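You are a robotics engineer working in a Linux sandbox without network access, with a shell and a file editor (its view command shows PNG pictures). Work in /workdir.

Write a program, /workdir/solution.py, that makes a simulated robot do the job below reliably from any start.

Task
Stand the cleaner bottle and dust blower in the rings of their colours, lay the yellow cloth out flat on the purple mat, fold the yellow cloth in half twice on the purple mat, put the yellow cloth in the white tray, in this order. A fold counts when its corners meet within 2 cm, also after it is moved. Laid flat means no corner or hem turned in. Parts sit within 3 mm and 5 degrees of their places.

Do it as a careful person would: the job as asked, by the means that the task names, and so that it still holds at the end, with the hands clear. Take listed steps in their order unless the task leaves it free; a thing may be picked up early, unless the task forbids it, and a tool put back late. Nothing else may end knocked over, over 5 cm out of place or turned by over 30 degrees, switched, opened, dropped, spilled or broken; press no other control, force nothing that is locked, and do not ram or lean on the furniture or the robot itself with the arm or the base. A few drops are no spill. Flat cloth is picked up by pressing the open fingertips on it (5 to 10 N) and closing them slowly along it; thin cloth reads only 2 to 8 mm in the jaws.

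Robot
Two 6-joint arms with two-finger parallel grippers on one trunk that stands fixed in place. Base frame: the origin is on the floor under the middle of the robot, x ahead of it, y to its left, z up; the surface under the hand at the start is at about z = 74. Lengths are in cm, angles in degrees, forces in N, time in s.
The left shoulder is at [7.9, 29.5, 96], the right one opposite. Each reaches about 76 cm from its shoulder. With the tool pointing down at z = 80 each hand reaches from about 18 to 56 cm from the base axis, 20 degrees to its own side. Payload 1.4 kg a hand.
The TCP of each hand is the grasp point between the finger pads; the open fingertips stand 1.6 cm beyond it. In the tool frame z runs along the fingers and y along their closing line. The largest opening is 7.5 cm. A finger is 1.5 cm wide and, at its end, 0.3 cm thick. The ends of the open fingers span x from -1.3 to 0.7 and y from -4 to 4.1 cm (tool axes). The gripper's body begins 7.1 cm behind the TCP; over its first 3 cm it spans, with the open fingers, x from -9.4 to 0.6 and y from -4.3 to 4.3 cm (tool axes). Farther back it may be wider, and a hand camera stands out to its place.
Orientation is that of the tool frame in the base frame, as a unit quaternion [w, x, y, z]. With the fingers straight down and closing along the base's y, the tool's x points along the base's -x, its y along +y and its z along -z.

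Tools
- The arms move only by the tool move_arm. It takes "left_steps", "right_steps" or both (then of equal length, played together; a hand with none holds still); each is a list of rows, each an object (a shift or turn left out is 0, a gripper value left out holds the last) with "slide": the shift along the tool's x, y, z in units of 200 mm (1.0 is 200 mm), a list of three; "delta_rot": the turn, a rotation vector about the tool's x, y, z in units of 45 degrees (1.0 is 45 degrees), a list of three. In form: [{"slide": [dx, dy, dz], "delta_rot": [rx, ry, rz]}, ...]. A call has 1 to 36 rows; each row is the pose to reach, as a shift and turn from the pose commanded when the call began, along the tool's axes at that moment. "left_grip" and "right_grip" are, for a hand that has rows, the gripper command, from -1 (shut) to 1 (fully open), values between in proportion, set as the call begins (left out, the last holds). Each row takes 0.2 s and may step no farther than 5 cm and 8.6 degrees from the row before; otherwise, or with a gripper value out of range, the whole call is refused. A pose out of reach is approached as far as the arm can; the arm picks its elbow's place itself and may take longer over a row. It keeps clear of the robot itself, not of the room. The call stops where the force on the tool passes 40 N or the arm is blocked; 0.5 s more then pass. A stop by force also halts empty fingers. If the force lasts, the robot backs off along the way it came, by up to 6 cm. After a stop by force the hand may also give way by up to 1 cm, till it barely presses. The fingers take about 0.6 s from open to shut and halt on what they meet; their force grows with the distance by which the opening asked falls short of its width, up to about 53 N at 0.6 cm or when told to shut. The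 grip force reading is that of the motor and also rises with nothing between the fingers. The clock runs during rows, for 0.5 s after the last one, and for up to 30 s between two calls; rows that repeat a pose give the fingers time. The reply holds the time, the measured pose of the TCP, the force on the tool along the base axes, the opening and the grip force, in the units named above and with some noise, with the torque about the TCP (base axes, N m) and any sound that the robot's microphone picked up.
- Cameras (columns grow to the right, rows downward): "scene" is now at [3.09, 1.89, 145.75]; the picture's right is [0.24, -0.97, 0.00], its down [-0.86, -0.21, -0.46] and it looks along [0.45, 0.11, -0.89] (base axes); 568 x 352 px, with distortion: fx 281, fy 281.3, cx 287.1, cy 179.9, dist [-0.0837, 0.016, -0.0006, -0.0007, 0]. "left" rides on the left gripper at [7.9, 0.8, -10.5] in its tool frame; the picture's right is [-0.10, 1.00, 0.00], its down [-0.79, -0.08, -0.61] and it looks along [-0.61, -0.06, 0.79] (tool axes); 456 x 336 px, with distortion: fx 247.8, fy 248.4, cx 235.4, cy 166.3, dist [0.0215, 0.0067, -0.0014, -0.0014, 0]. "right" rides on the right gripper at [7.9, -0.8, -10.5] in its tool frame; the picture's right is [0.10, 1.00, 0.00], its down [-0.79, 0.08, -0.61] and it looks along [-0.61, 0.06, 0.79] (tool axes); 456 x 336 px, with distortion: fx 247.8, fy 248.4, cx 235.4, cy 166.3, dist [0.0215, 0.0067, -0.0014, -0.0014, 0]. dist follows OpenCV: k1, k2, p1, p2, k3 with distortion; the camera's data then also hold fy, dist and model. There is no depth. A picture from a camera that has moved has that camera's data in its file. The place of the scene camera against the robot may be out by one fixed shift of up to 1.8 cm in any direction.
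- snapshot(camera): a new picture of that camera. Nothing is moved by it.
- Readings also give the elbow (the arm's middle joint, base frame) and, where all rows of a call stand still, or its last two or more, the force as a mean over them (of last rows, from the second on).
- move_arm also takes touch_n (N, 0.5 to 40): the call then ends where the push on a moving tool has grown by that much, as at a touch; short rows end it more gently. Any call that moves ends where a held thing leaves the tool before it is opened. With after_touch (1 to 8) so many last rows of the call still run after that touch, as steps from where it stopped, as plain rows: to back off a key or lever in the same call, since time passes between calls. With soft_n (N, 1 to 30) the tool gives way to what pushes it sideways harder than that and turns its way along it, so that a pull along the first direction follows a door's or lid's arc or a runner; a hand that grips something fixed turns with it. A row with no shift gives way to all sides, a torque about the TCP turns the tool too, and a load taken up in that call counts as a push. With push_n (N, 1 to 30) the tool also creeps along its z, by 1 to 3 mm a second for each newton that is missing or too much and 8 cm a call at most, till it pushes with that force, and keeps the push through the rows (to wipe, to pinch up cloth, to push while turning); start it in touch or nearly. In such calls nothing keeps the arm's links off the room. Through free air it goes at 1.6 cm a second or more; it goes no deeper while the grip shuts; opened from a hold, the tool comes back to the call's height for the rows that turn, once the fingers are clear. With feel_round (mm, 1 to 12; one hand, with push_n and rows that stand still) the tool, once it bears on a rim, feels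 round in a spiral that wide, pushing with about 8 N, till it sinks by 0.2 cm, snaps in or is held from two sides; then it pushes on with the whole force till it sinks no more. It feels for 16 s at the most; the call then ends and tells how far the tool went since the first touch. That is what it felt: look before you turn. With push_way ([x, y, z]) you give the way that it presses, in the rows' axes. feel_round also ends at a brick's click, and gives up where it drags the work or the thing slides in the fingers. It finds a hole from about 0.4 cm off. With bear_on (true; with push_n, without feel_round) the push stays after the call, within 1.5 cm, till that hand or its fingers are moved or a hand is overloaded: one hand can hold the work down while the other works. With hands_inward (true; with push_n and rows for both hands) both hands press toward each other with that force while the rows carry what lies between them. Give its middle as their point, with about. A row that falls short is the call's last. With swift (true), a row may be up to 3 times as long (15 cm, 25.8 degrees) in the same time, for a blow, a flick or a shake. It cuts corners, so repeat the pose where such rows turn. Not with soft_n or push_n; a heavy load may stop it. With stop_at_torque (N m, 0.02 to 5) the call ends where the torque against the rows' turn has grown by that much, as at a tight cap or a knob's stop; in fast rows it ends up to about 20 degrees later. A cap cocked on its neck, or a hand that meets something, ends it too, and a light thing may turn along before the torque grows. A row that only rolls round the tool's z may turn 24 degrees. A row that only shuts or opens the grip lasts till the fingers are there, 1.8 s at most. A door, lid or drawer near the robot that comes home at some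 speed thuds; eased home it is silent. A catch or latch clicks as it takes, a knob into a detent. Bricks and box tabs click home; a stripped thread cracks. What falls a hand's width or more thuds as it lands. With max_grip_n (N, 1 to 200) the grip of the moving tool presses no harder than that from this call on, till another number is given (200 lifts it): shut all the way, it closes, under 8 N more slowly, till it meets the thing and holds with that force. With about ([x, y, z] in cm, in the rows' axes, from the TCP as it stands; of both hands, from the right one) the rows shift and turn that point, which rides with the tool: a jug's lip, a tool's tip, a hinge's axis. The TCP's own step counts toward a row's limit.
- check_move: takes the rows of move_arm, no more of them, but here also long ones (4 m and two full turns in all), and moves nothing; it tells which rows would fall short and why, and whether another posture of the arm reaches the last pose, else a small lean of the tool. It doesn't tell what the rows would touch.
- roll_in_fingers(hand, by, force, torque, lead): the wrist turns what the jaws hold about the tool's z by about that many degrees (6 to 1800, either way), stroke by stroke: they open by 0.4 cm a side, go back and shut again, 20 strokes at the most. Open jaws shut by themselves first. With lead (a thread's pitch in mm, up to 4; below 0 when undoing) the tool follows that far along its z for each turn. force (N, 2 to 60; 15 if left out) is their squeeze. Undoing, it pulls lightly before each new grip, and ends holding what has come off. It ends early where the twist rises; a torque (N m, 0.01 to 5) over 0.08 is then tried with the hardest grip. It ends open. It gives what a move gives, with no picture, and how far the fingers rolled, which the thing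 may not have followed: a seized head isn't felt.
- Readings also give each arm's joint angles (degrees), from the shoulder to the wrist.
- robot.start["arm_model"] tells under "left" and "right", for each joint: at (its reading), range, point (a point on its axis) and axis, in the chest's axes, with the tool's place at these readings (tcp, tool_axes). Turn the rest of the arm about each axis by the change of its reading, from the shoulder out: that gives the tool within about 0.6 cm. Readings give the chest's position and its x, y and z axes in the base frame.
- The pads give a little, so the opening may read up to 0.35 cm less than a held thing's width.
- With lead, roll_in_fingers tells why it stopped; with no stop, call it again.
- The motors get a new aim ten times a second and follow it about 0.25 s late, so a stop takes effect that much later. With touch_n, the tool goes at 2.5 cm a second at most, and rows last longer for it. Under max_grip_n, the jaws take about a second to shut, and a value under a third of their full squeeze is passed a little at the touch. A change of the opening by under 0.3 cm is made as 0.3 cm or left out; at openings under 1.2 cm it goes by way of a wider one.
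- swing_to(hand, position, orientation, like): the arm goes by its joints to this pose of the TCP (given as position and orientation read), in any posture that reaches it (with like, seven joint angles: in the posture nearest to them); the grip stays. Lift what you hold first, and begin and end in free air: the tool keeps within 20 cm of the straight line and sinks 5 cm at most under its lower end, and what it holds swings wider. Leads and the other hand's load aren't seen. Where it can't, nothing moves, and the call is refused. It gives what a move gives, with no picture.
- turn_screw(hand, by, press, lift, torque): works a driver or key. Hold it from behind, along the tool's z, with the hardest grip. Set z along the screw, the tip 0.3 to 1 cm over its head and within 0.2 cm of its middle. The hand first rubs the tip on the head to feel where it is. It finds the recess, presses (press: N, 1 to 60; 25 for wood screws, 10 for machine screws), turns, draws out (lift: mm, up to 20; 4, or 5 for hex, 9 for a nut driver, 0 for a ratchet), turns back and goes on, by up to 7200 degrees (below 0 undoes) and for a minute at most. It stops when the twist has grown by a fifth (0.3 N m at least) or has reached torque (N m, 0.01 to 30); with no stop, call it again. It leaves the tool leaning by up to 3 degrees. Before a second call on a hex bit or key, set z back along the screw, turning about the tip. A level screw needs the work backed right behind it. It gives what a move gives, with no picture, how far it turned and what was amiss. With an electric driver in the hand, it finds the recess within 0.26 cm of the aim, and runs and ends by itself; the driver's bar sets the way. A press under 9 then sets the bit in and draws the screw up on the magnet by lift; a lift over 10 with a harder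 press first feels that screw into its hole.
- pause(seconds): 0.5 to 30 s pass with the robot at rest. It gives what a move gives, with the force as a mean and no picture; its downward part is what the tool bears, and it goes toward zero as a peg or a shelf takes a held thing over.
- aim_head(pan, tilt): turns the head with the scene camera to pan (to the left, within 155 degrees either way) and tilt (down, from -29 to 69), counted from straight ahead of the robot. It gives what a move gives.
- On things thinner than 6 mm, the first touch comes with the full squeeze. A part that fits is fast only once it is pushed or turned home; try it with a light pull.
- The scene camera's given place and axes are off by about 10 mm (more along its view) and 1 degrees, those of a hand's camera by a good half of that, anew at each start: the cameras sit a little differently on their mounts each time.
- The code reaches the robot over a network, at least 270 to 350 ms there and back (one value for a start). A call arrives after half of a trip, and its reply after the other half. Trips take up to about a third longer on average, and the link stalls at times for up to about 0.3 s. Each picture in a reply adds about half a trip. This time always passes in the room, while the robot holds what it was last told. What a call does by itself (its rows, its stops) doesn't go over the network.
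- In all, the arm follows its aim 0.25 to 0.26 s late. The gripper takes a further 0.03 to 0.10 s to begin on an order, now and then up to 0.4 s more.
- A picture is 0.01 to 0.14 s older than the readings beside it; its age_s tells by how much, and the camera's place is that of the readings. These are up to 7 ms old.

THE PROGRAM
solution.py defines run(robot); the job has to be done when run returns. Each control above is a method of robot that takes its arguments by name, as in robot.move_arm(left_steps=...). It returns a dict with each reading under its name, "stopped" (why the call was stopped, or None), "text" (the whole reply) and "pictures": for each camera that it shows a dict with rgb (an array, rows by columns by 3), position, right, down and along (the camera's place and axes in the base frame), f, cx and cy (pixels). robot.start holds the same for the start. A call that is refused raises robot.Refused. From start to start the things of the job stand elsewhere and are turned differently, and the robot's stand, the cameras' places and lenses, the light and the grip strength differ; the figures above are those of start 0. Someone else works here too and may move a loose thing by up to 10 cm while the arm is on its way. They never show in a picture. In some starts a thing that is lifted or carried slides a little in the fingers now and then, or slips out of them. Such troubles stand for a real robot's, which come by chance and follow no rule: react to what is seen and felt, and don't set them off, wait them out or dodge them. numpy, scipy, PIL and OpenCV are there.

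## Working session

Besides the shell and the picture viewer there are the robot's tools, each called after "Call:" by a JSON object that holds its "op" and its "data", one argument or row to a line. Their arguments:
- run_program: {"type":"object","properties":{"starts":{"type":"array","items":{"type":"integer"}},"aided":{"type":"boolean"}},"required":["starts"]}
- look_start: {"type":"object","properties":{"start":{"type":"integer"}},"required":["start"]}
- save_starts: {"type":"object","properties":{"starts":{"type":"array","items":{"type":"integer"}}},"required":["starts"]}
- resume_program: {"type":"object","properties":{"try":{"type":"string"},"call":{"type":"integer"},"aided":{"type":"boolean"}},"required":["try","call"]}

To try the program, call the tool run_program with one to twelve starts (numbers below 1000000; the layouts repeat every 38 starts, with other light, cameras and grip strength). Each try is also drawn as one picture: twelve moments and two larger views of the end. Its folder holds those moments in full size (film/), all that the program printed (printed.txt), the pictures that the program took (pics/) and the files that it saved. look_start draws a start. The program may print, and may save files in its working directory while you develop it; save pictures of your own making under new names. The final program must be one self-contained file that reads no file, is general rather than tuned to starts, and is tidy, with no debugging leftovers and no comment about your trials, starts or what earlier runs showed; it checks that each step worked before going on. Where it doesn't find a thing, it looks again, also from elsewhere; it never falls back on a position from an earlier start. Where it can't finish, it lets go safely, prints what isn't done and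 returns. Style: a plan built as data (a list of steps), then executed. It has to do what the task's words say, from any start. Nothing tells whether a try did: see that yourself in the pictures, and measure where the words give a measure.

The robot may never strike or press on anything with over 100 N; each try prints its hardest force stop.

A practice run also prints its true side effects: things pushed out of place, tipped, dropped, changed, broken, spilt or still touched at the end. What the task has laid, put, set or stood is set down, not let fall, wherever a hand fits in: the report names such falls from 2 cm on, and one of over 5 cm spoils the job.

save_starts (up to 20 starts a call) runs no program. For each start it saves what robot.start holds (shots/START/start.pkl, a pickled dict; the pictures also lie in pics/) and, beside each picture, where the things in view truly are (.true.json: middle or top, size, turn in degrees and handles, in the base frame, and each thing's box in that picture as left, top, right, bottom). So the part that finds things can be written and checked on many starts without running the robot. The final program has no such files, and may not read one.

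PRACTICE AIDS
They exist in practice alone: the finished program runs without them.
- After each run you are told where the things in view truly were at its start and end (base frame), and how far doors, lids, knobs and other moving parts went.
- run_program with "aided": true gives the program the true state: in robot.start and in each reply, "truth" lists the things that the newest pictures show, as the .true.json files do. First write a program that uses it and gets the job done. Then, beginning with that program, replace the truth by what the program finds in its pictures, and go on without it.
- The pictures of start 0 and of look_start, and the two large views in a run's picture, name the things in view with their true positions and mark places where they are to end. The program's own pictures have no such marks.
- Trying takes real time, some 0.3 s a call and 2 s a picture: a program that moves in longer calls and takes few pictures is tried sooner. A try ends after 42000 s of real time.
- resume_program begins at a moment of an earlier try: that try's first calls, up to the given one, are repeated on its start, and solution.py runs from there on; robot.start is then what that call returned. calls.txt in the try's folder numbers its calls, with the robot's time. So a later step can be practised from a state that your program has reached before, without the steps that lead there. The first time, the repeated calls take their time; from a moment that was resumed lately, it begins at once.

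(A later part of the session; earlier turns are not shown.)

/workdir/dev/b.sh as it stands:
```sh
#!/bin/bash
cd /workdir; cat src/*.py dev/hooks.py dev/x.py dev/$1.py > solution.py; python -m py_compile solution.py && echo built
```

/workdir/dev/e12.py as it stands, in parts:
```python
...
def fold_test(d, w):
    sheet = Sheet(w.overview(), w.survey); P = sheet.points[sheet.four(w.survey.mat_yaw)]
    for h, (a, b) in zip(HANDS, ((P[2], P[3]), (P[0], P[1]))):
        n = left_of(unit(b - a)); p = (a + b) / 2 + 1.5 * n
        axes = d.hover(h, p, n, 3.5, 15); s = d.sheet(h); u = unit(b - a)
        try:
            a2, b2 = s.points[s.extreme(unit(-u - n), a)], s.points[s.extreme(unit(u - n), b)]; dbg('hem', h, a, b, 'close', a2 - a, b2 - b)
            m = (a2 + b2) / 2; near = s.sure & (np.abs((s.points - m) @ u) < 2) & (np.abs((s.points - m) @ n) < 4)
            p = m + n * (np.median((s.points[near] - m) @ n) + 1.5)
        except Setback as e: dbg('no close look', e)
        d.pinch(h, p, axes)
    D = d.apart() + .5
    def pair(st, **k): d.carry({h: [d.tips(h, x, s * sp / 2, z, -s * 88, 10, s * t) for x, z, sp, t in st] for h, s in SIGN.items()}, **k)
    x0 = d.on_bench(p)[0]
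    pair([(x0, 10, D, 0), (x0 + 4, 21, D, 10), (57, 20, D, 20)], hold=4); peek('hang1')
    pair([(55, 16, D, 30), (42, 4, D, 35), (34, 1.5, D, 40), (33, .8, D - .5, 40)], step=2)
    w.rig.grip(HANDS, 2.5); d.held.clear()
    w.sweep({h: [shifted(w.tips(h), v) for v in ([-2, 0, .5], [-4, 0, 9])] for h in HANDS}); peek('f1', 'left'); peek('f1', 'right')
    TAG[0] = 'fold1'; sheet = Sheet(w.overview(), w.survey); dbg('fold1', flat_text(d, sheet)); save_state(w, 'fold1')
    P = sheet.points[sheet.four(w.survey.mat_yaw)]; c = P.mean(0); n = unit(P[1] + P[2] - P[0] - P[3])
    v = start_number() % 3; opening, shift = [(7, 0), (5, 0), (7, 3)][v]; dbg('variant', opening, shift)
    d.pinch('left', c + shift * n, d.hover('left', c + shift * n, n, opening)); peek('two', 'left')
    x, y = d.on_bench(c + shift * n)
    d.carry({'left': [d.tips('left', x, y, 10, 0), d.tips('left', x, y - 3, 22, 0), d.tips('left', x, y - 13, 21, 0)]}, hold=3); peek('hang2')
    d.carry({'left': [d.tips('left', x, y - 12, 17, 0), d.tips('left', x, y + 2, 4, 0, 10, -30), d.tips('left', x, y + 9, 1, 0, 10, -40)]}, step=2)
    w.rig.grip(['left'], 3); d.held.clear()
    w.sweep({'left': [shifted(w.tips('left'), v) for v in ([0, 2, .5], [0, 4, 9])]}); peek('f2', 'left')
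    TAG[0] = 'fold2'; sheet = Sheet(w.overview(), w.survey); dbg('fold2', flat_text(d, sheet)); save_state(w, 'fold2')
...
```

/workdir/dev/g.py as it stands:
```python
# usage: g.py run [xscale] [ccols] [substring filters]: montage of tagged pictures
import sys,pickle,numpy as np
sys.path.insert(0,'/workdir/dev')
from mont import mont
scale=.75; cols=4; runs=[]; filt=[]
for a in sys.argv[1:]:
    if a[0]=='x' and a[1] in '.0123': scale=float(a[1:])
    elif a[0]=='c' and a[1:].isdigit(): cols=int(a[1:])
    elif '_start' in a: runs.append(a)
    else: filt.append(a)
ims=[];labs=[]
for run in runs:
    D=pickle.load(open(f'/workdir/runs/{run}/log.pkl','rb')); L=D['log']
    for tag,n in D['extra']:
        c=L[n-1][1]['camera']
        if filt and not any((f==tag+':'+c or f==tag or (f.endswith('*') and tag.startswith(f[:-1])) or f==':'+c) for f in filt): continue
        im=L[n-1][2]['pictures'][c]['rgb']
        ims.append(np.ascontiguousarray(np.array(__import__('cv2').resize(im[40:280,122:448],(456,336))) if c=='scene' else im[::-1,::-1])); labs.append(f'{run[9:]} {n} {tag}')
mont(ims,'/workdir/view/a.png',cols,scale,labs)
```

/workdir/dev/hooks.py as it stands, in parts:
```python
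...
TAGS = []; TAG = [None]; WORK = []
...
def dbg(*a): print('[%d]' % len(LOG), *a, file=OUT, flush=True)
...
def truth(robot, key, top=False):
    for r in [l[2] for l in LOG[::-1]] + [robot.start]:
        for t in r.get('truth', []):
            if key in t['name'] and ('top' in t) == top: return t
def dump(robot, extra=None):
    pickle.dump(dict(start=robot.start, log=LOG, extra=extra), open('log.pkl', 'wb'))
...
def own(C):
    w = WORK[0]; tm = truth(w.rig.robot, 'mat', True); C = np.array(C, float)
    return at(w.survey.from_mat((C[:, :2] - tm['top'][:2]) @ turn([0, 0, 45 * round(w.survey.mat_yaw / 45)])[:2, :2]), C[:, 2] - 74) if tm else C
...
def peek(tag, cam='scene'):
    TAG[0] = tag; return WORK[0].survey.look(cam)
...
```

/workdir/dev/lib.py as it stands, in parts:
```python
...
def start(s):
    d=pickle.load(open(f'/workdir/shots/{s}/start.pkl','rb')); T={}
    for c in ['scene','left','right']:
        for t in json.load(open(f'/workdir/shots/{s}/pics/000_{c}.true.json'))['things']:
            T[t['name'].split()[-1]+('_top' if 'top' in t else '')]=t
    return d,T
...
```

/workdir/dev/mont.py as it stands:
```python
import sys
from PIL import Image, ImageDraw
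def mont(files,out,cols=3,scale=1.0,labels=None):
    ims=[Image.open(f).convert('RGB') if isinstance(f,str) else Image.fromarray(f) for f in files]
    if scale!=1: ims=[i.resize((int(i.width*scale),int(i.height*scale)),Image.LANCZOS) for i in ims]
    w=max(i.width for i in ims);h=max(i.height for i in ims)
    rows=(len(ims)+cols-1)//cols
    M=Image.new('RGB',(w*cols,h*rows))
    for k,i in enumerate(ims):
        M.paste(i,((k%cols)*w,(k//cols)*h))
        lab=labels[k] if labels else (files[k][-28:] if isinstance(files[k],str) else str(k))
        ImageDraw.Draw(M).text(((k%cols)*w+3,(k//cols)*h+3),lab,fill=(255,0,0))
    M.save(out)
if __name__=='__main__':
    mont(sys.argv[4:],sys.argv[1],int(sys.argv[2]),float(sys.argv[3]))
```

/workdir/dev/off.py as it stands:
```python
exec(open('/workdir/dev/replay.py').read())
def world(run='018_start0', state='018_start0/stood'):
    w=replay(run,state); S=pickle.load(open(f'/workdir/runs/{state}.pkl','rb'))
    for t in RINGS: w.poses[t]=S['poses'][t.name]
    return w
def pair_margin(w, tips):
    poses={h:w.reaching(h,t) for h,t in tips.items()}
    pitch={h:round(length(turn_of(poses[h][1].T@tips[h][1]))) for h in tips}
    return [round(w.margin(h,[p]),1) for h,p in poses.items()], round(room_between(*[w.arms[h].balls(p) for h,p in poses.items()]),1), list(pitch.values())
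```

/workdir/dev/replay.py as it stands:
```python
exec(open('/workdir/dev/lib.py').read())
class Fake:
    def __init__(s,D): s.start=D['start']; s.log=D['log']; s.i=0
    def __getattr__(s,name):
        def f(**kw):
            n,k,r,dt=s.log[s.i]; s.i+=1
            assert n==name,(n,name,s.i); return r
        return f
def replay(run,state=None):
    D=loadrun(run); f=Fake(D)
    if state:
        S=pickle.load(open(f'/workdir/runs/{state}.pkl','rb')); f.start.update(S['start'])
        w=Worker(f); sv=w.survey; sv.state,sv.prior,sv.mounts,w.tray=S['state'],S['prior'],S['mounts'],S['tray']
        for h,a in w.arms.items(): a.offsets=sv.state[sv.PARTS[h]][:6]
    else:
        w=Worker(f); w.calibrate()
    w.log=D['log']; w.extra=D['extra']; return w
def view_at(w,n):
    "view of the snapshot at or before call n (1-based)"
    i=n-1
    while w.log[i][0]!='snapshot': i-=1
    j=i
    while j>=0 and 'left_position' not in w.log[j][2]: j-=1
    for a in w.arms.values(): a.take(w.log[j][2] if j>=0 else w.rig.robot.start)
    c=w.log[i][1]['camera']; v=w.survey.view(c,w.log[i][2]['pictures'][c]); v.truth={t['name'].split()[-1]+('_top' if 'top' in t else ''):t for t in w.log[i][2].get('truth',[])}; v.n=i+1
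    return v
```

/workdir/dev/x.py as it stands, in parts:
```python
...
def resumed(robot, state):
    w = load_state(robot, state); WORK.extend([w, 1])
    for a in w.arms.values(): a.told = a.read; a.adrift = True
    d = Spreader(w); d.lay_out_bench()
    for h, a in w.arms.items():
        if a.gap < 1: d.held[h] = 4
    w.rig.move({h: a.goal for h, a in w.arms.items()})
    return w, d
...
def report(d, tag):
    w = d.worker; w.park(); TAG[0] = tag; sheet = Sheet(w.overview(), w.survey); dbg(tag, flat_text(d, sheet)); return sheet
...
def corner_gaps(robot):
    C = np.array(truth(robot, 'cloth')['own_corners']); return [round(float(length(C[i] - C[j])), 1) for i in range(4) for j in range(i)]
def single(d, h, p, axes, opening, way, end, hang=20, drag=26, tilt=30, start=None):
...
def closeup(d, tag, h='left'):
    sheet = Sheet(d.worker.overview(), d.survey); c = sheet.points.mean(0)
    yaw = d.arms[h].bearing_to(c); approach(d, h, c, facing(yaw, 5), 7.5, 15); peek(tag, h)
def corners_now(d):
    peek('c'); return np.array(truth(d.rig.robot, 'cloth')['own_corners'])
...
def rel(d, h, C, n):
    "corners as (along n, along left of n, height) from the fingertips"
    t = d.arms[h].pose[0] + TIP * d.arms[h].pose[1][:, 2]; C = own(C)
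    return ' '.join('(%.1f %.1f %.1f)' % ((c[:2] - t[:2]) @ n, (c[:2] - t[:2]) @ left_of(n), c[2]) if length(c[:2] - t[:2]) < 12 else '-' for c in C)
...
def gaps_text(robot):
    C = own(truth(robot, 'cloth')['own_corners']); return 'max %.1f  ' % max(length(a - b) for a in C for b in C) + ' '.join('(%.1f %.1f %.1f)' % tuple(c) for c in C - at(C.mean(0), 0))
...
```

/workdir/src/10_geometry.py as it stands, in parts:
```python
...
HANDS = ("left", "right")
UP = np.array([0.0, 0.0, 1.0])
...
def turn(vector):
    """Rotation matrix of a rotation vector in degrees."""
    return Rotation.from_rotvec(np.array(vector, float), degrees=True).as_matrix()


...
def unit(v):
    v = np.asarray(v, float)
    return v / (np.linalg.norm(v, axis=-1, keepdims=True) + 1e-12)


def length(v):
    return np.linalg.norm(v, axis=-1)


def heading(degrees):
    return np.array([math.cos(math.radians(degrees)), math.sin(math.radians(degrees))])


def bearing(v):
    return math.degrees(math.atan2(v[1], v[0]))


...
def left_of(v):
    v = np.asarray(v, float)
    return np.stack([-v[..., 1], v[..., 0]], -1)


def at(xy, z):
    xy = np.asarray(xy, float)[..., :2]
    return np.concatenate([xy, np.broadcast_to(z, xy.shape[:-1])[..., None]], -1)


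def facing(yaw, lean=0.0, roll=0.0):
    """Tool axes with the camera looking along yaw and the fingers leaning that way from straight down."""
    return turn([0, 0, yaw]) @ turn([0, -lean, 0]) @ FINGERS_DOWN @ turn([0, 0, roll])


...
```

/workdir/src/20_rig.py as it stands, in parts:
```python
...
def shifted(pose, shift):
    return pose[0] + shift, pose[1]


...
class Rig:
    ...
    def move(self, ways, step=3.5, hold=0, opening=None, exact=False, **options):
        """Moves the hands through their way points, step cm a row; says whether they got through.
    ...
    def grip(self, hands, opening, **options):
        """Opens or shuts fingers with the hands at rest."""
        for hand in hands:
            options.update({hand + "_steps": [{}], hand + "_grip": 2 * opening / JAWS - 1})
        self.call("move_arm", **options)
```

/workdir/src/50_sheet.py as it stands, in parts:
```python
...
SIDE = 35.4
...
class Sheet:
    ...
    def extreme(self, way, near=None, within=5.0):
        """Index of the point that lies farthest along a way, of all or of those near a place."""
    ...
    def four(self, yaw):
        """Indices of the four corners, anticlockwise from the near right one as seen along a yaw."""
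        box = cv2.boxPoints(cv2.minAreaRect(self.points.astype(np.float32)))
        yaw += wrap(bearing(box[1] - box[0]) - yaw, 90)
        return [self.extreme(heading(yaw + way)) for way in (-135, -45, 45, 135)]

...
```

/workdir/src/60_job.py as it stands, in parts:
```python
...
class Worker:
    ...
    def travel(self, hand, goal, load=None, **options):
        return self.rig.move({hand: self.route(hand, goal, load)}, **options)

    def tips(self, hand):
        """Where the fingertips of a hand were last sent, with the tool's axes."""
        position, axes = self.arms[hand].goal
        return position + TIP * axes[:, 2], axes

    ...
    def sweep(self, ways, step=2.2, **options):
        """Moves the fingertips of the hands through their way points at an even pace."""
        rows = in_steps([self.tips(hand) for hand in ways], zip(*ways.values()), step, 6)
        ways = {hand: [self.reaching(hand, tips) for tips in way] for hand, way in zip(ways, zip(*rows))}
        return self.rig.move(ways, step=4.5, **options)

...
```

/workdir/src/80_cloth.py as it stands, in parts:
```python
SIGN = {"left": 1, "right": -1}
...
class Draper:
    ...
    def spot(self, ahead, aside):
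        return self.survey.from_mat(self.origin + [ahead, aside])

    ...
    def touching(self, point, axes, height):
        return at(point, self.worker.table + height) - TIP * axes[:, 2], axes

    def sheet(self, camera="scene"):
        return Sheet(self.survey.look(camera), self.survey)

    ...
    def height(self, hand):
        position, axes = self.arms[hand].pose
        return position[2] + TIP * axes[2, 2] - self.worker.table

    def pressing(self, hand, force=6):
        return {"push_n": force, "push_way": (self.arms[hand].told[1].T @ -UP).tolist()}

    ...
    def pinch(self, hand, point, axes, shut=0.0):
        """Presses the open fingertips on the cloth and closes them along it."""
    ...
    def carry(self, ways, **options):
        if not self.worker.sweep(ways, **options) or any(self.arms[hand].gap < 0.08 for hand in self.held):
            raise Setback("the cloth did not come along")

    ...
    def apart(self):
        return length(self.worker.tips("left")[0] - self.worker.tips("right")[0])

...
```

```bash
cd /workdir && cut -c1-200 runs/027_start0/dbg.txt; python dev/g.py 027_start0 x.8 c4 held hover hang laid freed packet trouble
```

```text
[2]   <before> t=414 open 0.51 top 2.1 (47.6 22.2 0.5) (47.9 20.8 0.6) (46.6 -14.8 0.3) (49.1 -12.9 0.1) sides [ 1.4 35.6  3.1 35.1]
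[2] before share 0.508 sides [17.3 34.7 16.8 35.3] diag [39.  38.8] ang [100, 127, 96, 99] dev -1.8/0.0 -0.4/0.0 -0.3/0.0 -0.6/0.1
[3]   <c> t=414 open 0.51 top 2.1 (47.6 22.2 0.5) (47.9 20.8 0.6) (46.6 -14.8 0.3) (49.1 -12.9 0.1) sides [ 1.4 35.6  3.1 35.1]
[3] edges {'right': (array([31.11,  3.95]), array([1.  , 0.03])), 'left': (array([48.81,  3.85]), array([-1.  , -0.03]))} [[ 31.78 -13.67]
 [ 49.06 -12.67]
 [ 47.73  21.96]
 [ 30.89  21.59]]
[7] pressed right h 0.24 off [-0.1 -0. ] [-1.85 -3.12  8.96]
[9] pinched right [32.51  4.  ] yaw -268 lean 30 gap 0.8 53.0
[14] edge shift -0.5305038293706643
[17] pressed left h 0.45 off [-0.  -0.1] [0.76 1.08 7.76]
[19] pinched left [46.88  3.78] yaw -88 lean 30 gap 0.25 52.9
[20] apart 12.647046256321053 span 12.200357440909382
[22]   <hang> t=449 open 0.14 top 21.3 (47.3 -0.5 4.9) (47.3 -0.3 7.2) (46.0 -11.6 4.6) (46.5 -7.6 4.4) sides [ 2.3 11.7  4.   7.2]
[24] [array([ 4.75, -3.19,  1.1 ]), array([ 0.66,  0.56, -0.99])]
[28]   <laid> t=454 open 0.28 top 3.3 (48.9 4.5 0.1) (49.3 7.5 0.1) (48.2 -0.9 0.3) (49.2 0.6 0.1) sides [3.  8.5 1.8 3.9]
[28] GAPS max 8.5  (-0.0 1.6 0.1) (0.4 4.6 0.1) (-0.7 -3.8 0.3) (0.3 -2.3 0.1)
[34]   <fold2> t=464 open 0.28 top 3.0 (48.9 4.5 0.1) (49.3 7.5 0.1) (48.1 -1.0 0.3) (49.2 0.6 0.1) sides [3.  8.6 2.  3.9]
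[34] fold2 share 0.280 sides [16.1 20.7 15.9 18.7] diag [26.2 24.4] ang [99, 109, 99, 123] dev -0.4/0.0 -1.2/0.0 -0.7/0.0 -1.0/0.0
[34] GAPS max 8.6  (-0.0 1.6 0.1) (0.4 4.6 0.1) (-0.8 -3.9 0.3) (0.4 -2.3 0.1)
[35]   <closeup> t=464 open 0.28 top 3.0 (48.9 4.5 0.1) (49.3 7.5 0.1) (48.1 -1.0 0.3) (49.2 0.6 0.1) sides [3.  8.6 2.  3.9]
```

View /workdir/view/a.png

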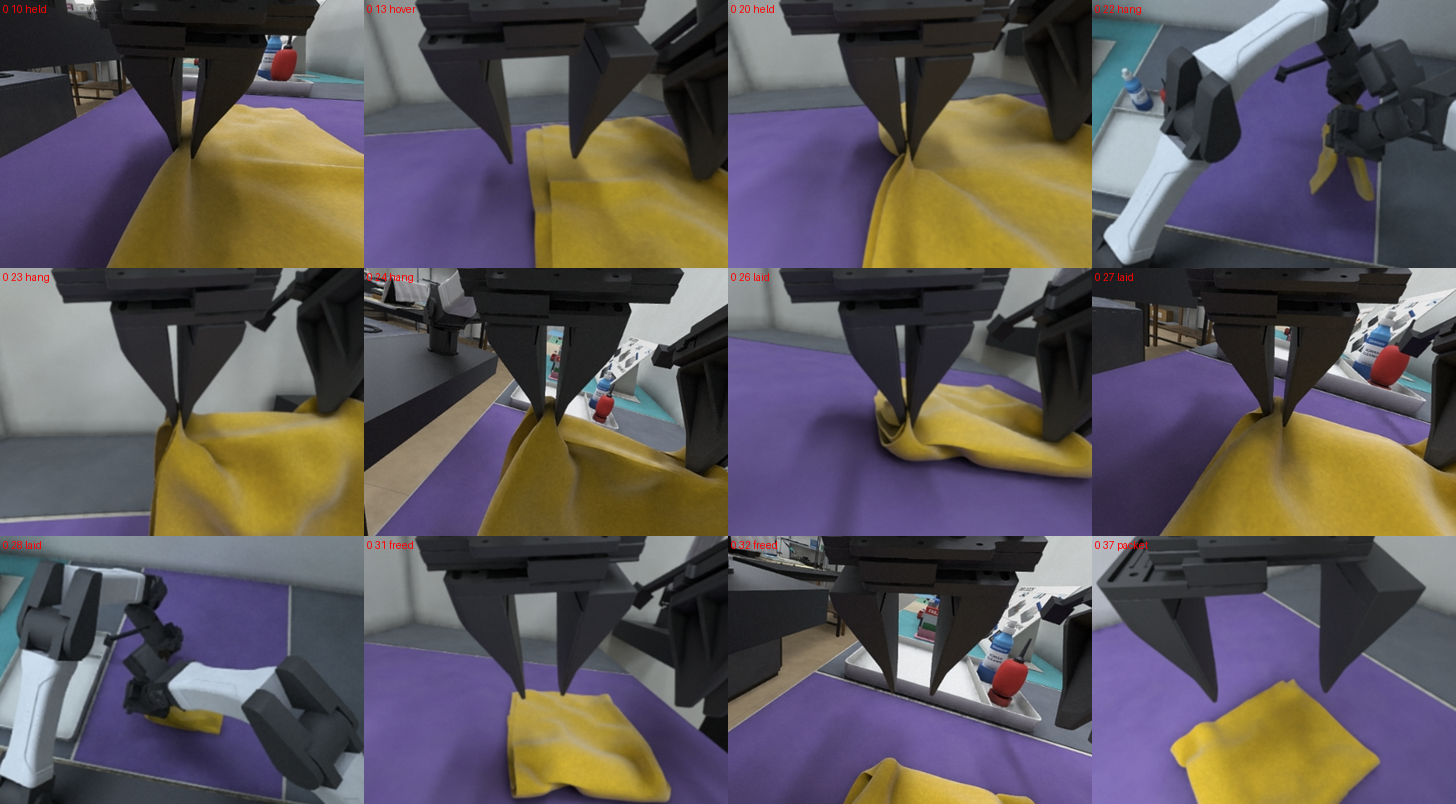

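```bash
cd /workdir && cat > /tmp/o1.py <<'E'
exec(open('/workdir/dev/off.py').read())
w=world()
def f(r): return [float(x) for x in r[0]], float(r[1]), r[2]
for far in HANDS:
  for lean,tl in ((30,0),(30,10),(40,10)):
    print('far',far,lean,tl)
    for (x,y,z) in ((41,19,0),(41,12,0),(41,-12,0),(41,-19,0),(41,14,20),(41,14,36),(41,7,36),(41,0,36),(41,-7,36),(41,-14,36),(41,-9,16),(41,9,16)):
        T={}
        for h in HANDS:
            sg=1 if h==far else -1
            T[h]=(np.array([x+sg*6.8,y,74+z]), turn([0,-sg*tl*-1,0])@facing(-90*SIGN[h],lean))
        print('   ',(x,y,z),f(pair_margin(w,T)))
E
python /tmp/o1.py; sed -n 160,175p runs/025_start0/calls.txt; cut -c1-200 runs/025_start0/dbg.txt | head -8
```

```text
far left 30 0
    (41, 19, 0) ([1.2, 2.4], 4.1, [0, 0])
    (41, 12, 0) ([2.4, 2.4], 4.1, [0, 0])
    (41, -12, 0) ([2.4, 2.4], 4.0, [1, 0])
    (41, -19, 0) ([1.8, 2.4], 2.9, [12, 0])
    (41, 14, 20) ([4.3, 7.0], 4.1, [0, 0])
    (41, 14, 36) ([2.3, 1.9], 2.3, [19, 16])
    (41, 7, 36) ([1.8, 2.2], 2.4, [17, 8])
    (41, 0, 36) ([1.8, 1.9], 1.9, [20, 5])
    (41, -7, 36) ([2.7, 2.0], 1.6, [26, 6])
    (41, -14, 36) ([2.8, 2.0], 2.0, [33, 10])
    (41, -9, 16) ([1.8, 11.6], 3.7, [4, 0])
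    (41, 9, 16) ([7.0, 11.7], 4.1, [0, 0])
far left 30 10
    (41, 19, 0) ([1.1, 1.7], 6.4, [0, 0])
    (41, 12, 0) ([1.7, 1.7], 6.4, [0, 0])
    (41, -12, 0) ([2.1, 1.7], 6.1, [9, 0])
    (41, -19, 0) ([1.0, 1.7], 5.6, [19, 0])
    (41, 14, 20) ([2.0, 10.3], 5.7, [5, 0])
    (41, 14, 36) ([1.8, 2.3], 3.6, [28, 11])
    (41, 7, 36) ([2.4, 2.1], 3.4, [27, 2])
    (41, 0, 36) ([2.6, 2.9], 3.3, [29, 0])
    (41, -7, 36) ([2.9, 2.8], 3.1, [34, 0])
    (41, -14, 36) ([2.4, 2.1], 3.3, [40, 1])
    (41, -9, 16) ([2.3, 11.2], 5.9, [12, 0])
    (41, 9, 16) ([2.3, 11.2], 6.4, [0, 0])
far left 40 10
    (41, 19, 0) ([-1.5, 1.7], 6.7, [0, 0])
    (41, 12, 0) ([1.7, 1.7], 6.7, [0, 0])
    (41, -12, 0) ([1.7, 1.7], 6.6, [2, 0])
    (41, -19, 0) ([-0.2, 1.7], 6.5, [12, 0])
    (41, 14, 20) ([1.9, 13.1], 6.6, [2, 0])
    (41, 14, 36) ([2.0, 2.6], 4.0, [26, 3])
    (41, 7, 36) ([2.0, 5.9], 4.5, [22, 0])
    (41, 0, 36) ([2.6, 6.1], 4.7, [23, 0])
    (41, -7, 36) ([2.7, 5.0], 4.7, [27, 0])
    (41, -14, 36) ([2.9, 2.8], 4.9, [33, 0])
    (41, -9, 16) ([2.3, 11.2], 6.5, [5, 0])
    (41, 9, 16) ([4.4, 11.2], 6.7, [0, 0])
far right 30 0
    (41, 19, 0) ([1.4, 1.8], 2.9, [0, 12])
    (41, 12, 0) ([2.4, 2.4], 4.0, [0, 1])
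    (41, -12, 0) ([2.4, 2.4], 4.1, [0, 0])
    (41, -19, 0) ([2.4, 2.4], 4.1, [0, 0])
    (41, 14, 20) ([7.8, 2.1], 2.6, [0, 14])
    (41, 14, 36) ([1.8, 2.6], 2.1, [11, 33])
    (41, 7, 36) ([1.9, 2.5], 1.7, [7, 26])
    (41, 0, 36) ([1.9, 2.9], 1.9, [6, 21])
    (41, -7, 36) ([1.8, 2.3], 2.4, [8, 17])
    (41, -14, 36) ([2.1, 2.2], 2.5, [16, 18])
    (41, -9, 16) ([11.2, 7.5], 4.1, [0, 0])
    (41, 9, 16) ([11.1, 3.0], 3.6, [0, 5])
far right 30 10
    (41, 19, 0) ([1.3, 1.0], 5.6, [0, 19])
    (41, 12, 0) ([1.7, 2.1], 6.1, [0, 9])
    (41, -12, 0) ([1.7, 1.7], 6.4, [0, 0])
    (41, -19, 0) ([1.7, 1.7], 6.4, [0, 0])
    (41, 14, 20) ([10.6, 2.9], 5.0, [0, 22])
    (41, 14, 36) ([1.9, 2.2], 3.5, [2, 40])
    (41, 7, 36) ([2.3, 2.7], 3.1, [0, 34])
    (41, 0, 36) ([2.4, 2.4], 3.3, [0, 29])
    (41, -7, 36) ([2.5, 2.1], 3.7, [3, 26])
    (41, -14, 36) ([2.5, 2.3], 3.6, [11, 28])
    (41, -9, 16) ([11.2, 2.8], 6.4, [0, 0])
    (41, 9, 16) ([11.2, 2.1], 5.9, [0, 12])
far right 40 10
    (41, 19, 0) ([-1.2, -0.2], 6.5, [0, 12])
    (41, 12, 0) ([1.7, 1.7], 6.6, [0, 2])
    (41, -12, 0) ([1.7, 1.7], 6.7, [0, 0])
    (41, -19, 0) ([1.7, 1.7], 6.7, [0, 0])
    (41, 14, 20) ([11.5, 2.1], 6.3, [0, 14])
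    (41, 14, 36) ([2.3, 2.7], 4.9, [0, 33])
    (41, 7, 36) ([4.5, 2.6], 4.7, [0, 27])
    (41, 0, 36) ([5.6, 2.4], 4.7, [0, 23])
    (41, -7, 36) ([5.4, 1.8], 4.6, [0, 21])
    (41, -14, 36) ([2.8, 1.9], 4.2, [3, 25])
    (41, -9, 16) ([11.2, 4.9], 6.7, [0, 0])
    (41, 9, 16) ([11.2, 2.1], 6.5, [0, 5])
160 330.8 s snapshot
161 331.3 s snapshot
162 331.8 s snapshot
163 339.5 s move_arm
164 340.5 s move_arm
165 342.2 s move_arm
166 343.8 s move_arm
167 346.4 s move_arm
168 348.3 s move_arm
169 353.0 s move_arm
170 353.3 s snapshot
171 357.7 s move_arm
172 358.0 s snapshot
173 362.4 s move_arm
174 362.7 s snapshot
175 365.1 s move_arm
[7]   <flat> t=353 open 0.99 top 0.7 (24.7 22.1 0.1) (60.1 21.5 0.2) (60.1 -13.7 0.4) (24.4 -13.5 0.6) sides [35.4 35.2 35.7 35.6]
[7] flat share 1.011 sides [35.1 34.9 34.9 35.5] diag [49.4 49.9] ang [98, 94, 98, 94] dev -0.3/0.0 -0.5/0.1 -0.3/0.0 -0.4/0.0
[9] hem left [59.77 21.41] [24.88 21.99] close [ 0.51 -0.19] [-0.04 -0.23] len 35.4
[9] slack left 43.61062930445672
[11] hem right [ 24.82 -13.54] [ 59.94 -13.47] close [-0.72  0.32] [-0.11 -0.13] len 35.7
[11] slack right 52.078975967219336
[15] pressed both [(np.float64(0.1), array([-0.01, -0.01]), array([ 0.34, -0.43,  8.4 ])), (np.float64(-0.19), array([-0.04, -0.07]), array([-0.24,  0.14,  7.39]))]
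[16]   <c> t=370 open 0.99 top 0.7 (24.7 22.1 0.1) (60.1 21.5 0.2) (60.1 -13.7 0.4) (24.4 -13.5 0.6) sides [35.4 35.2 35.7 35.6]
```

```bash
cd /workdir && cat >> dev/x.py <<'E'
def grab(d, h, c, n, side, opening, out, inset, axes, force=6):
    "edge pinch near corner c; n: from the pinched edge into the cloth; side: along this edge, away from the corner"
    w = d.worker
    w.travel(h, d.touching(c + (opening / 2 - out) * n + inset * side, axes, 6), opening=opening, hold=1)
    try:
        s = d.sheet(h); c2 = s.points[s.extreme(-unit(n + side), c)]
        near = s.sure & (np.abs((s.points - c2) @ side - inset) < 1) & (np.abs((s.points - c2) @ n) < 3)
        if near.sum() > 2: c2 = c2 + n * np.median((s.points[near] - c2) @ n)
        dbg('close', h, c2 - c); c = c2
    except Setback: dbg('no close look')
    d.pinch(h, c + (opening / 2 - out) * n + inset * side, axes); peek('held', h); dbg('   held', rel(d, h, corners_now(d), n))
def drape(d, axes, hem, fwd, line, span, L, reach, tilt=0, lateral=0):
    "hem: where the free hem is to lie; fwd: from there to the spine; line: from the right hand to the left"
    w = d.worker
    def go(st, **k): d.carry({h: [(at(xy + SIGN[h] * line * (span + ds) / 2, w.table + z), turn(at(left_of(line) * SIGN[h] * tilt, 0)) @ axes[h]) for xy, z, ds in st] for h in HANDS}, **k)
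    mid = (w.tips('left')[0] + w.tips('right')[0])[:2] / 2
    go([(mid + 3 * fwd, 12, -.3), (hem, 28, 0), (hem - 5 * fwd, L + 3.5, 0)], hold=4); peek('hang'); peek('hang', 'left')
    go([(hem - 2 * fwd, L - 1, 0), (hem + 23 * fwd, 15, 0)], hold=1); peek('half'); peek('half', 'left'); peek('half', 'right')
    C = own(truth(w.rig.robot, 'cloth')['own_corners']); low = C[C[:, 2] < 5][:, :2]
    T = {h: low[(low - low.mean(0)) @ line * SIGN[h] > 0].mean(0) for h in HANDS}; dbg('targets', T)
    m = (T['left'] + T['right']) / 2; line = unit(T['left'] - T['right']); fwd = left_of(line) * np.sign(left_of(line) @ fwd)
    go([(m + 17 * fwd, 16, 0), (m + (reach + 2) * fwd, 3.5, 0), (m + reach * fwd, 1.6, 0)], step=1.8, hold=1); peek('laid', 'left'); peek('laid', 'right'); peek('laid')
    return fwd, line
def free(d, shifts, opening, height=.8, force=None):
    w = d.worker
    w.sweep({h: [(at(w.tips(h)[0], w.table + height), w.tips(h)[1])] for h in HANDS}, step=.5, exact=True, hold=1)
    opts = d.pressing('left', force) if force else {}
    if force: w.rig.move({h: d.arms[h].goal for h in HANDS}, hold=3, **opts)
    dbg('heights', [round(d.height(h), 2) for h in HANDS]); peek('down')
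    w.rig.move({h: shifted(d.arms[h].goal, at(shifts[h], 0)) for h in HANDS}, step=.8, hold=2, opening=opening, **opts); d.held.clear()
    peek('open', 'left'); peek('open', 'right'); peek('open')
    w.sweep({h: [shifted(w.tips(h), z * UP) for z in (1.5, 7)] for h in HANDS}); peek('freed', 'left'); peek('freed', 'right'); peek('freed')
def drape1(d, opening=4, out=.5, inset=1.5, reach=3.2):
    w = d.worker; sheet = report(d, 'before'); P = sheet.points[sheet.four(w.survey.mat_yaw)]; u = unit(P[3] - P[0]); n = -left_of(u)
    axes = {h: facing(bearing(-SIGN[h] * u), 8) for h in HANDS}
    for h, c in (('left', P[3]), ('right', P[0])): grab(d, h, c, n, -SIGN[h] * u, opening, out, inset, axes[h])
    axes = {h: facing(w.survey.mat_yaw - 90 * SIGN[h], 8) for h in HANDS}
    fwd, line = drape(d, axes, d.spot(31, 0), heading(w.survey.mat_yaw), heading(w.survey.mat_yaw + 90), SIDE - 2 * inset, SIDE - opening + out, reach)
    return fwd, line
def drape2(d, opening=4, out=.6, inset=1.5, lean=33):
    w = d.worker; sheet = report(d, 'before'); P = sheet.points[sheet.four(w.survey.mat_yaw)]; u = unit(P[2] + P[3] - P[0] - P[1]); n = -left_of(u)
    axes = {h: facing(bearing(-SIGN[h] * u), lean) for h in HANDS}
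    grab(d, 'right', P[3], n, -u, opening, out, inset, axes['right'])
    w.sweep({'right': [(w.tips('right')[0] + at(1.5 * n, 0), turn(at(-u * 8, 0)) @ axes['right'])]})
    grab(d, 'left', P[2], -n, -u, opening, out, inset, axes['left'])
    span = SIDE / 2 - 2 * (opening - out) + 1; dbg('apart', d.apart(), span)
    return drape(d, axes, d.spot(40, 6), -u, n, span, SIDE - inset, inset, 12)
E
cat > dev/e18.py <<'E'
def run(robot):
    try:
        w, d = resumed(robot, '018_start0/stood')
        fwd, line = drape1(d)
        free(d, {h: -2 * fwd for h in HANDS}, 4.5)
        report(d, 'fold1'); dbg('GAPS', corner_gaps(robot))
        fwd, line = drape2(d)
        free(d, {h: 2 * SIGN[h] * line for h in HANDS}, 4.5, 1.0)
        report(d, 'fold2'); dbg('GAPS', gaps_text(robot)); closeup(d, 'packet')
    except (Trouble, Setback) as e:
        dbg('TROUBLE', e); peek('trouble')
    finally:
        dump(robot, TAGS)
E
dev/b.sh e18
```

```text
built
```

Call:
{"op": "resume_program", "data": {
  "try": "025_start0",
  "call": 169,
  "aided": true
}}

```text
start 0: the program ran to its end; ended at 488 s after 90 calls; force stops 0; side effects: none; picture: runs/028_start0/film.png
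truly, at the start (base frame, cm): blue screen cleaner bottle middle [42.9, 16.1, 81.2], turned -69.0 degrees; red dust blower middle [60.9, 7.5, 80.4], turned 2.0 degrees; yellow cloth middle [43.9, -23.8, 75.8], its own corners [[37.6, -19.3, 74.1], [36.0, -30.8, 74.1], [51.3, -24.1, 74.1], [43.5, -15.6, 74.5]], 25% lying open; purple mat top [54.6, 8.6, 74.0], turned -90.0 degrees; white tray top [36.8, 46.9, 74.4], turned -90.0 degrees; white tray middle [40.6, 46.9, 75.8], turned -90.0 degrees
truly, at the end (base frame, cm): blue screen cleaner bottle middle [53.0, 51.9, 81.6], turned -22.0 degrees; yellow cloth middle [36.2, -1.1, 74.7], its own corners [[28.8, 8.4, 75.2], [28.0, 8.0, 74.1], [33.5, 10.7, 74.3], [43.3, 6.6, 74.1]], 31% lying open; purple mat top [54.6, 8.6, 74.0], turned -90.0 degrees
```

```bash
cd /workdir; cut -c1-200 runs/028_start0/dbg.txt | grep -v '<c>'; python dev/g.py 028_start0 x.62 c6 held hang half laid:left laid:right open:left open:right freed:left freed:right packet trouble
```

```text
[2]   <before> t=354 open 0.99 top 0.7 (24.7 22.1 0.1) (60.1 21.5 0.2) (60.1 -13.7 0.4) (24.4 -13.5 0.6) sides [35.4 35.2 35.7 35.6]
[2] before share 1.011 sides [35.1 34.9 34.9 35.5] diag [49.4 49.9] ang [98, 94, 97, 94] dev -0.3/0.0 -0.5/0.1 -0.3/0.0 -0.4/0.0
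[4] close left [ 0.03 -0.23]
[7] pressed left h 0.10 off [-0.17  0.05] [-0.02  0.5   3.18]
[9] pinched left [26.4  20.26] yaw -90 lean 8 gap 0.23 53.4
[11]    held (-0.7 1.2 1.6) - - -
[13] close right [-0.8   1.45]
[17] pressed right h -0.00 off [-0.05 -0.  ] [-0.53 -0.11  6.8 ]
[19] pinched right [ 25.5  -10.59] yaw 90 lean 8 gap 0.22 52.9
[21]    held - - - (-0.0 -0.1 2.7)
[23]   <hang> t=392 open 0.09 top 37.0 (25.1 20.7 35.5) (27.1 21.6 4.8) (25.8 -11.9 2.6) (25.3 -11.7 37.0) sides [30.8 33.6 34.4 32.4]
[26]   <half> t=398 open 0.72 top 16.6 (53.5 20.2 15.1) (32.7 19.1 0.2) (27.9 -12.6 0.5) (52.9 -11.8 16.6) sides [25.6 32.1 29.8 32. ]
[28] targets {'left': array([32.72, 19.15]), 'right': array([ 27.88, -12.6 ])}
[32]   <laid> t=404 open 0.48 top 3.7 (35.1 19.2 1.7) (33.4 19.2 0.1) (27.4 -12.7 0.4) (31.2 -12.6 3.3) sides [ 2.3 32.5  4.8 32.1]
[33] heights [np.float64(0.94), np.float64(0.84)]
[34]   <down> t=407 open 0.48 top 3.7 (35.2 19.3 1.2) (33.4 19.2 0.1) (27.4 -12.7 0.5) (31.3 -12.7 2.5) sides [ 2.1 32.5  4.4 32.3]
[38]   <open> t=409 open 0.49 top 3.6 (33.1 20.1 1.0) (33.6 19.2 0.1) (27.3 -12.6 0.5) (28.5 -12.6 1.2) sides [ 1.4 32.5  1.4 33.1]
[42]   <freed> t=412 open 0.49 top 3.6 (33.1 20.1 1.1) (33.6 19.2 0.1) (27.3 -12.6 0.5) (28.5 -12.6 1.2) sides [ 1.4 32.5  1.4 33.1]
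[44]   <fold1> t=418 open 0.49 top 3.6 (33.1 20.1 1.1) (33.6 19.2 0.1) (27.3 -12.6 0.5) (28.5 -12.6 1.2) sides [ 1.4 32.5  1.4 33.1]
[44] fold1 share 0.506 sides [17.1 33.6 17.7 32.9] diag [38.1 37. ] ang [113, 99, 99, 141] dev -1.2/0.0 -0.2/1.8 -2.3/0.0 -1.3/0.0
[44] GAPS [1.4, 33.3, 32.5, 33.1, 32.3, 1.4]
[45]   <before> t=418 open 0.49 top 3.6 (33.1 20.1 1.1) (33.6 19.2 0.1) (27.3 -12.6 0.5) (28.5 -12.6 1.2) sides [ 1.4 32.5  1.4 33.1]
[45] before share 0.506 sides [17.1 33.6 17.7 32.9] diag [38.1 37. ] ang [112, 99, 99, 141] dev -1.2/0.0 -0.2/1.7 -2.3/0.0 -1.3/0.0
[47] close right [-0.68  0.97]
[50] pressed right h 0.44 off [-0.01  0.08] [-2.62 -4.64  7.96]
[52] pinched right [32.36 19.3 ] yaw 82 lean 33 gap 0.22 53.2
[54]    held (0.1 0.2 1.7) (1.0 0.3 0.1) - -
[56]    REACH left hand  row 10 (row 10: the arm would meet the other arm; short by 1.2 cm and 4.0 degrees)
[57] no close look
[60] pressed left h 0.36 off [-0.08 -0.09] [-2.32  0.72  6.15]
[62] pinched left [47.91 17.34] yaw -98 lean 33 gap 0.2 53.2
[64]    held - - - -
[64] apart 13.529407921558887 11.899999999999999
[66]   <hang> t=455 open 0.13 top 38.6 (34.2 16.0 37.7) (34.9 17.6 35.8) (31.8 11.5 6.5) (38.8 10.7 5.0) sides [ 2.6 30.1  7.2 33.5]
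[69]   <half> t=461 open 0.33 top 16.3 (30.7 -11.7 16.0) (31.2 -10.5 13.8) (30.5 8.0 0.5) (38.5 5.7 0.3) sides [ 2.6 22.8  8.3 24.7]
[71] targets {'left': array([38.48,  5.69]), 'right': array([30.5 ,  7.97])}
[75]   <laid> t=467 open 0.28 top 3.9 (28.0 7.3 2.5) (28.0 8.4 0.1) (32.0 10.6 0.4) (38.8 4.9 0.1) sides [ 2.6  4.6  8.8 11.3]
[76] heights [np.float64(1.03), np.float64(1.07)]
[77]   <down> t=470 open 0.28 top 3.8 (28.3 7.4 2.0) (27.8 8.6 0.1) (32.0 10.6 0.3) (38.8 4.9 0.1) sides [ 2.3  4.7  8.8 10.9]
[81]   <open> t=472 open 0.30 top 3.2 (28.2 7.7 1.3) (26.9 8.0 0.1) (32.4 10.6 0.3) (42.3 6.4 0.1) sides [ 1.8  6.1 10.7 14.2]
[85]   <freed> t=476 open 0.31 top 2.9 (27.7 8.4 1.2) (26.9 8.0 0.1) (32.4 10.6 0.3) (42.2 6.4 0.1) sides [ 1.4  6.1 10.6 14.7]
[87]   <fold2> t=482 open 0.31 top 2.9 (27.7 8.4 1.2) (26.9 8.0 0.1) (32.4 10.6 0.3) (42.2 6.4 0.1) sides [ 1.4  6.1 10.6 14.7]
[87] fold2 share 0.306 sides [20.4 14.  24.1 14.7] diag [27.  25.8] ang [103, 107, 101, 134] dev -0.3/0.6 -0.5/0.0 -4.0/0.0 -1.7/0.0
[87] GAPS max 15.4  (-4.6 0.0 1.2) (-5.4 -0.4 0.1) (0.1 2.3 0.3) (9.9 -1.9 0.1)
[88]   <closeup> t=482 open 0.31 top 2.9 (27.7 8.4 1.2) (26.9 8.0 0.1) (32.4 10.6 0.3) (42.2 6.4 0.1) sides [ 1.4  6.1 10.6 14.7]
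```

View /workdir/view/a.png

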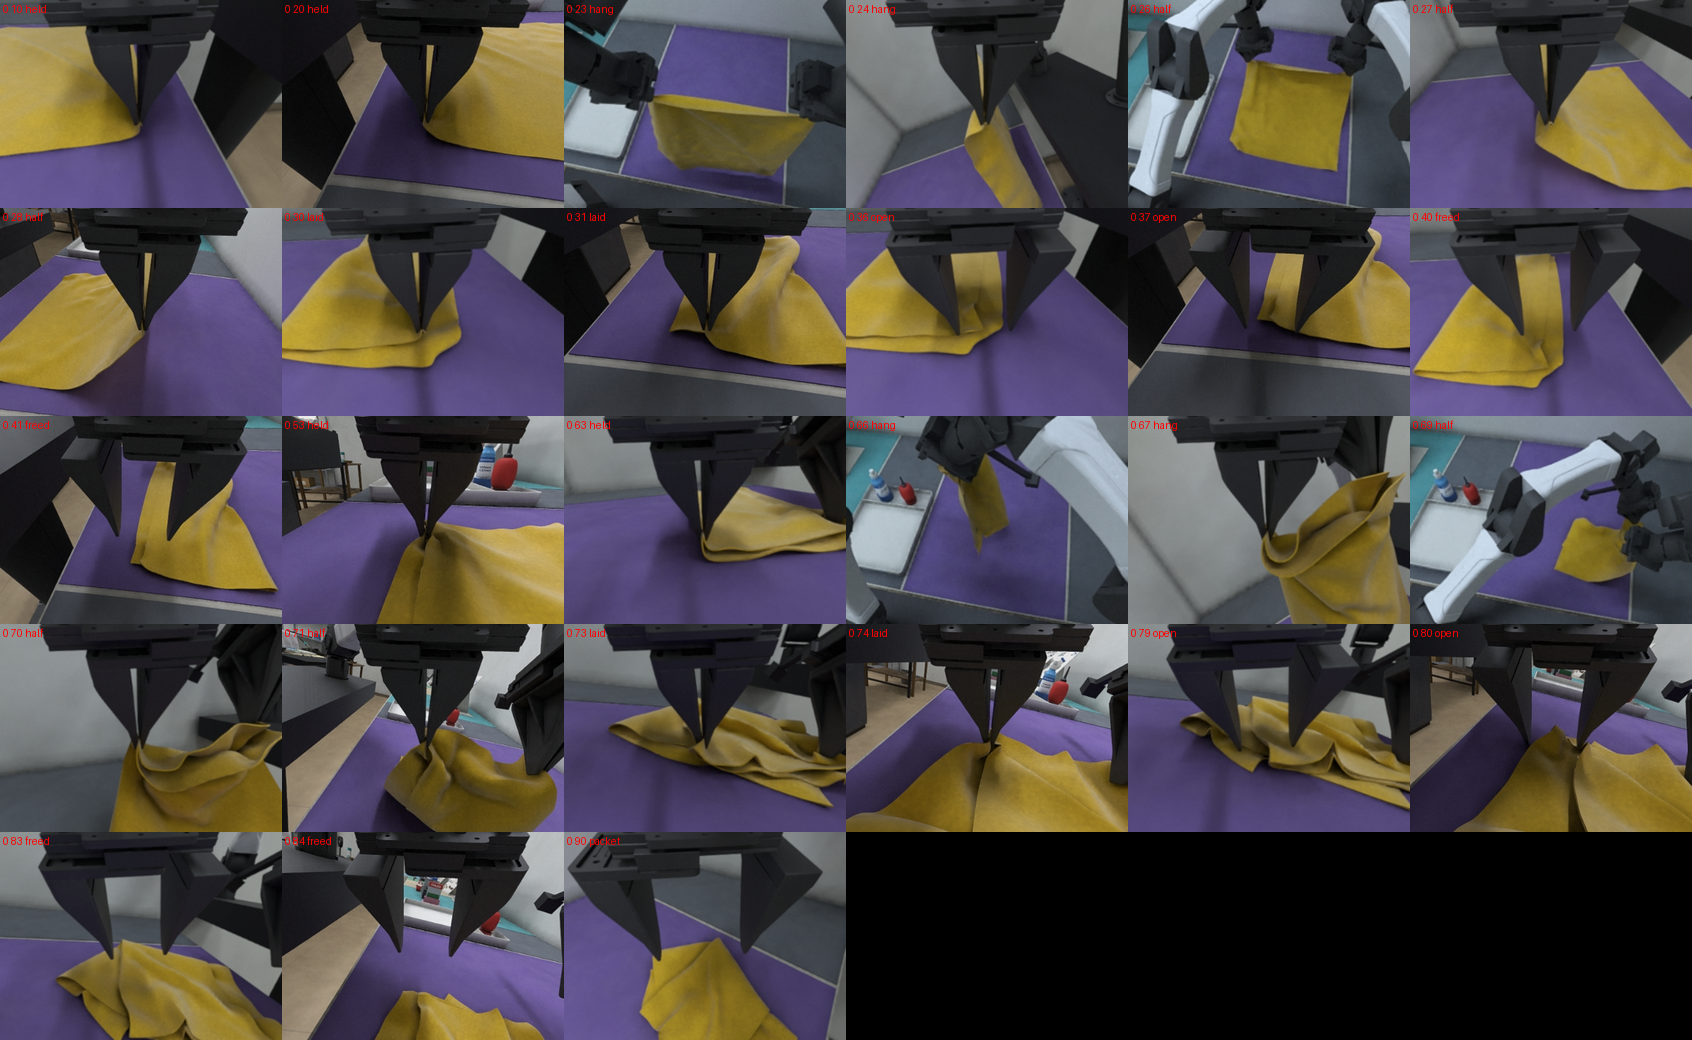

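```bash
cd /workdir && cat >> dev/x.py <<'E'
def flip(d, axes, span, reach, roll=0, tilt=0, opening=3, z=1.1, apex=.42, sweep=6):
    w = d.worker; peek('pre'); C = own(truth(w.rig.robot, 'cloth')['own_corners'])[:, :2]
    mid = (w.tips('left')[0] + w.tips('right')[0])[:2] / 2; line = unit((w.tips('left')[0] - w.tips('right')[0])[:2])
    far = C[length(C - mid) > 24]
    if span > 20:
        T = {h: far[(far - far.mean(0)) @ line * SIGN[h] > 0].mean(0) for h in HANDS}; m = (T['left'] + T['right']) / 2; line2 = unit(T['left'] - T['right'])
    else:
        s = d.sheet(); P = s.points[s.four(w.survey.mat_yaw)]; line2 = unit(P[1] - P[0]); m = far.mean(0) + line2 * (SIDE / 4 - .2); dbg('target', m, line2, P[:2])
    way = left_of(line2) * np.sign(left_of(line2) @ (m - mid)); end = m - reach * way; L = length(end - mid)
    def go(st, **k): d.carry({h: [(at(mid + s * (end - mid) + SIGN[h] * unit(line + s * (line2 - line)) * span / 2, w.table + zz), turn(at(left_of(way) * roll * r, 0)) @ turn(at(left_of(line) * SIGN[h] * tilt, 0)) @ axes[h]) for s, zz, r in st] for h in HANDS}, **k)
    go([(.06, 3, 0), (.5, apex * L, .6)], step=2); peek('apex'); peek('apex', 'left')
    go([(.93, 3.2, 1), (1, z, 1)], step=1.6, hold=1); peek('laid', 'left'); peek('laid', 'right'); dbg('heights', [round(d.height(h), 2) for h in HANDS]); peek('laid')
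    w.rig.grip(HANDS, opening); d.held.clear(); peek('open', 'left'); peek('open', 'right'); peek('open')
    w.sweep({h: [shifted(w.tips(h), v) for v in (at(sweep * way, 0), at((sweep + 1) * way, 7))] for h in HANDS}, step=1.2); peek('freed', 'left'); peek('freed', 'right')
def flip1(d, opening=4, out=.5, inset=1.6, reach=3.0, roll=30):
    w = d.worker; sheet = report(d, 'before'); P = sheet.points[sheet.four(w.survey.mat_yaw)]; u = unit(P[2] - P[1]); n = left_of(u)
    axes = {h: facing(bearing(-SIGN[h] * u), 30) for h in HANDS}
    for h, c in (('left', P[2]), ('right', P[1])): grab(d, h, c, n, -SIGN[h] * u, opening, out, inset, axes[h])
    dbg('apart', d.apart()); flip(d, axes, d.apart() + .2, reach, roll)
def flip2(d, opening=4, out=.6, inset=1.2, lean=33):
    w = d.worker; sheet = report(d, 'before'); P = sheet.points[sheet.four(w.survey.mat_yaw)]; u = unit(P[2] + P[3] - P[0] - P[1]); n = -left_of(u)
    axes = {h: facing(bearing(-SIGN[h] * u), lean) for h in HANDS}
    grab(d, 'right', P[3], n, -u, opening, out, inset, axes['right'])
    w.sweep({'right': [(w.tips('right')[0], turn(at(-u * 12, 0)) @ axes['right'])]})
    C = own(corners_now(d))[:2, :2]; c = (C @ n).max() * n + (C @ u).min() * u
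    grab(d, 'left', c, -n, -u, opening, out, inset, axes['left'])
    dbg('apart', d.apart()); flip(d, axes, d.apart(), 1.2, 0, 10, z=1.4, sweep=4)
E
cat > dev/e19.py <<'E'
def run(robot):
    try:
        w, d = resumed(robot, '018_start0/stood')
        if robot.start['t'] < 400:
            flip1(d); report(d, 'fold1'); dbg('GAPS', corner_gaps(robot))
        else:
            flip2(d); report(d, 'fold2'); dbg('GAPS', gaps_text(robot))
        closeup(d, 'packet')
    except (Trouble, Setback) as e:
        dbg('TROUBLE', e); peek('trouble')
    finally:
        dump(robot, TAGS)
E
dev/b.sh e19
```

```text
built
```

Call:
{"op": "resume_program", "data": {
  "try": "025_start0",
  "call": 169,
  "aided": true
}}

```text
start 0: the program ran to its end; ended at 384 s after 20 calls; force stops 0; side effects: clean cloth is still touched; picture: runs/029_start0/film.png
truly, at the start (base frame, cm): blue screen cleaner bottle middle [42.9, 16.1, 81.2], turned -69.0 degrees; red dust blower middle [60.9, 7.5, 80.4], turned 2.0 degrees; yellow cloth middle [43.9, -23.8, 75.8], its own corners [[37.6, -19.3, 74.1], [36.0, -30.8, 74.1], [51.3, -24.1, 74.1], [43.5, -15.6, 74.5]], 25% lying open; purple mat top [54.6, 8.6, 74.0], turned -90.0 degrees; white tray top [36.8, 46.9, 74.4], turned -90.0 degrees; white tray middle [40.6, 46.9, 75.8], turned -90.0 degrees
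truly, at the end (base frame, cm): blue screen cleaner bottle middle [53.0, 51.9, 81.6], turned -22.0 degrees; yellow cloth middle [43.7, 4.4, 74.1], its own corners [[26.6, 22.5, 74.1], [58.7, 21.4, 74.7], [61.4, -13.4, 74.4], [25.8, -13.2, 74.6]], 99% lying open; purple mat top [54.6, 8.6, 74.0], turned -90.0 degrees; white tray middle [40.6, 46.9, 75.8], turned -90.0 degrees
```

Call:
{"op": "resume_program", "data": {
  "try": "023_start0",
  "call": 199,
  "aided": true
}}

```text
start 0: the program ran to its end; ended at 456 s after 29 calls; force stops 1, the hardest at 40 N; side effects: clean cloth is still touched; picture: runs/030_start0/film.png
truly, at the start (base frame, cm): blue screen cleaner bottle middle [42.9, 16.1, 81.2], turned -69.0 degrees; red dust blower middle [60.9, 7.5, 80.4], turned 2.0 degrees; yellow cloth middle [43.9, -23.8, 75.8], its own corners [[37.6, -19.3, 74.1], [36.0, -30.8, 74.1], [51.3, -24.1, 74.1], [43.5, -15.6, 74.5]], 25% lying open; purple mat top [54.6, 8.6, 74.0], turned -90.0 degrees; white tray top [36.8, 46.9, 74.4], turned -90.0 degrees; white tray middle [40.6, 46.9, 75.8], turned -90.0 degrees
truly, at the end (base frame, cm): blue screen cleaner bottle middle [53.0, 51.9, 81.6], turned -22.0 degrees; red dust blower middle [53.1, 42.1, 80.8], turned 39.0 degrees; yellow cloth middle [50.5, -11.3, 75.3], its own corners [[65.4, -13.9, 76.7], [64.9, -13.6, 77.4], [48.8, -13.6, 74.1], [50.9, -12.0, 74.1]], 25% lying open; white tray top [36.8, 46.9, 74.4], turned -90.0 degrees
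```

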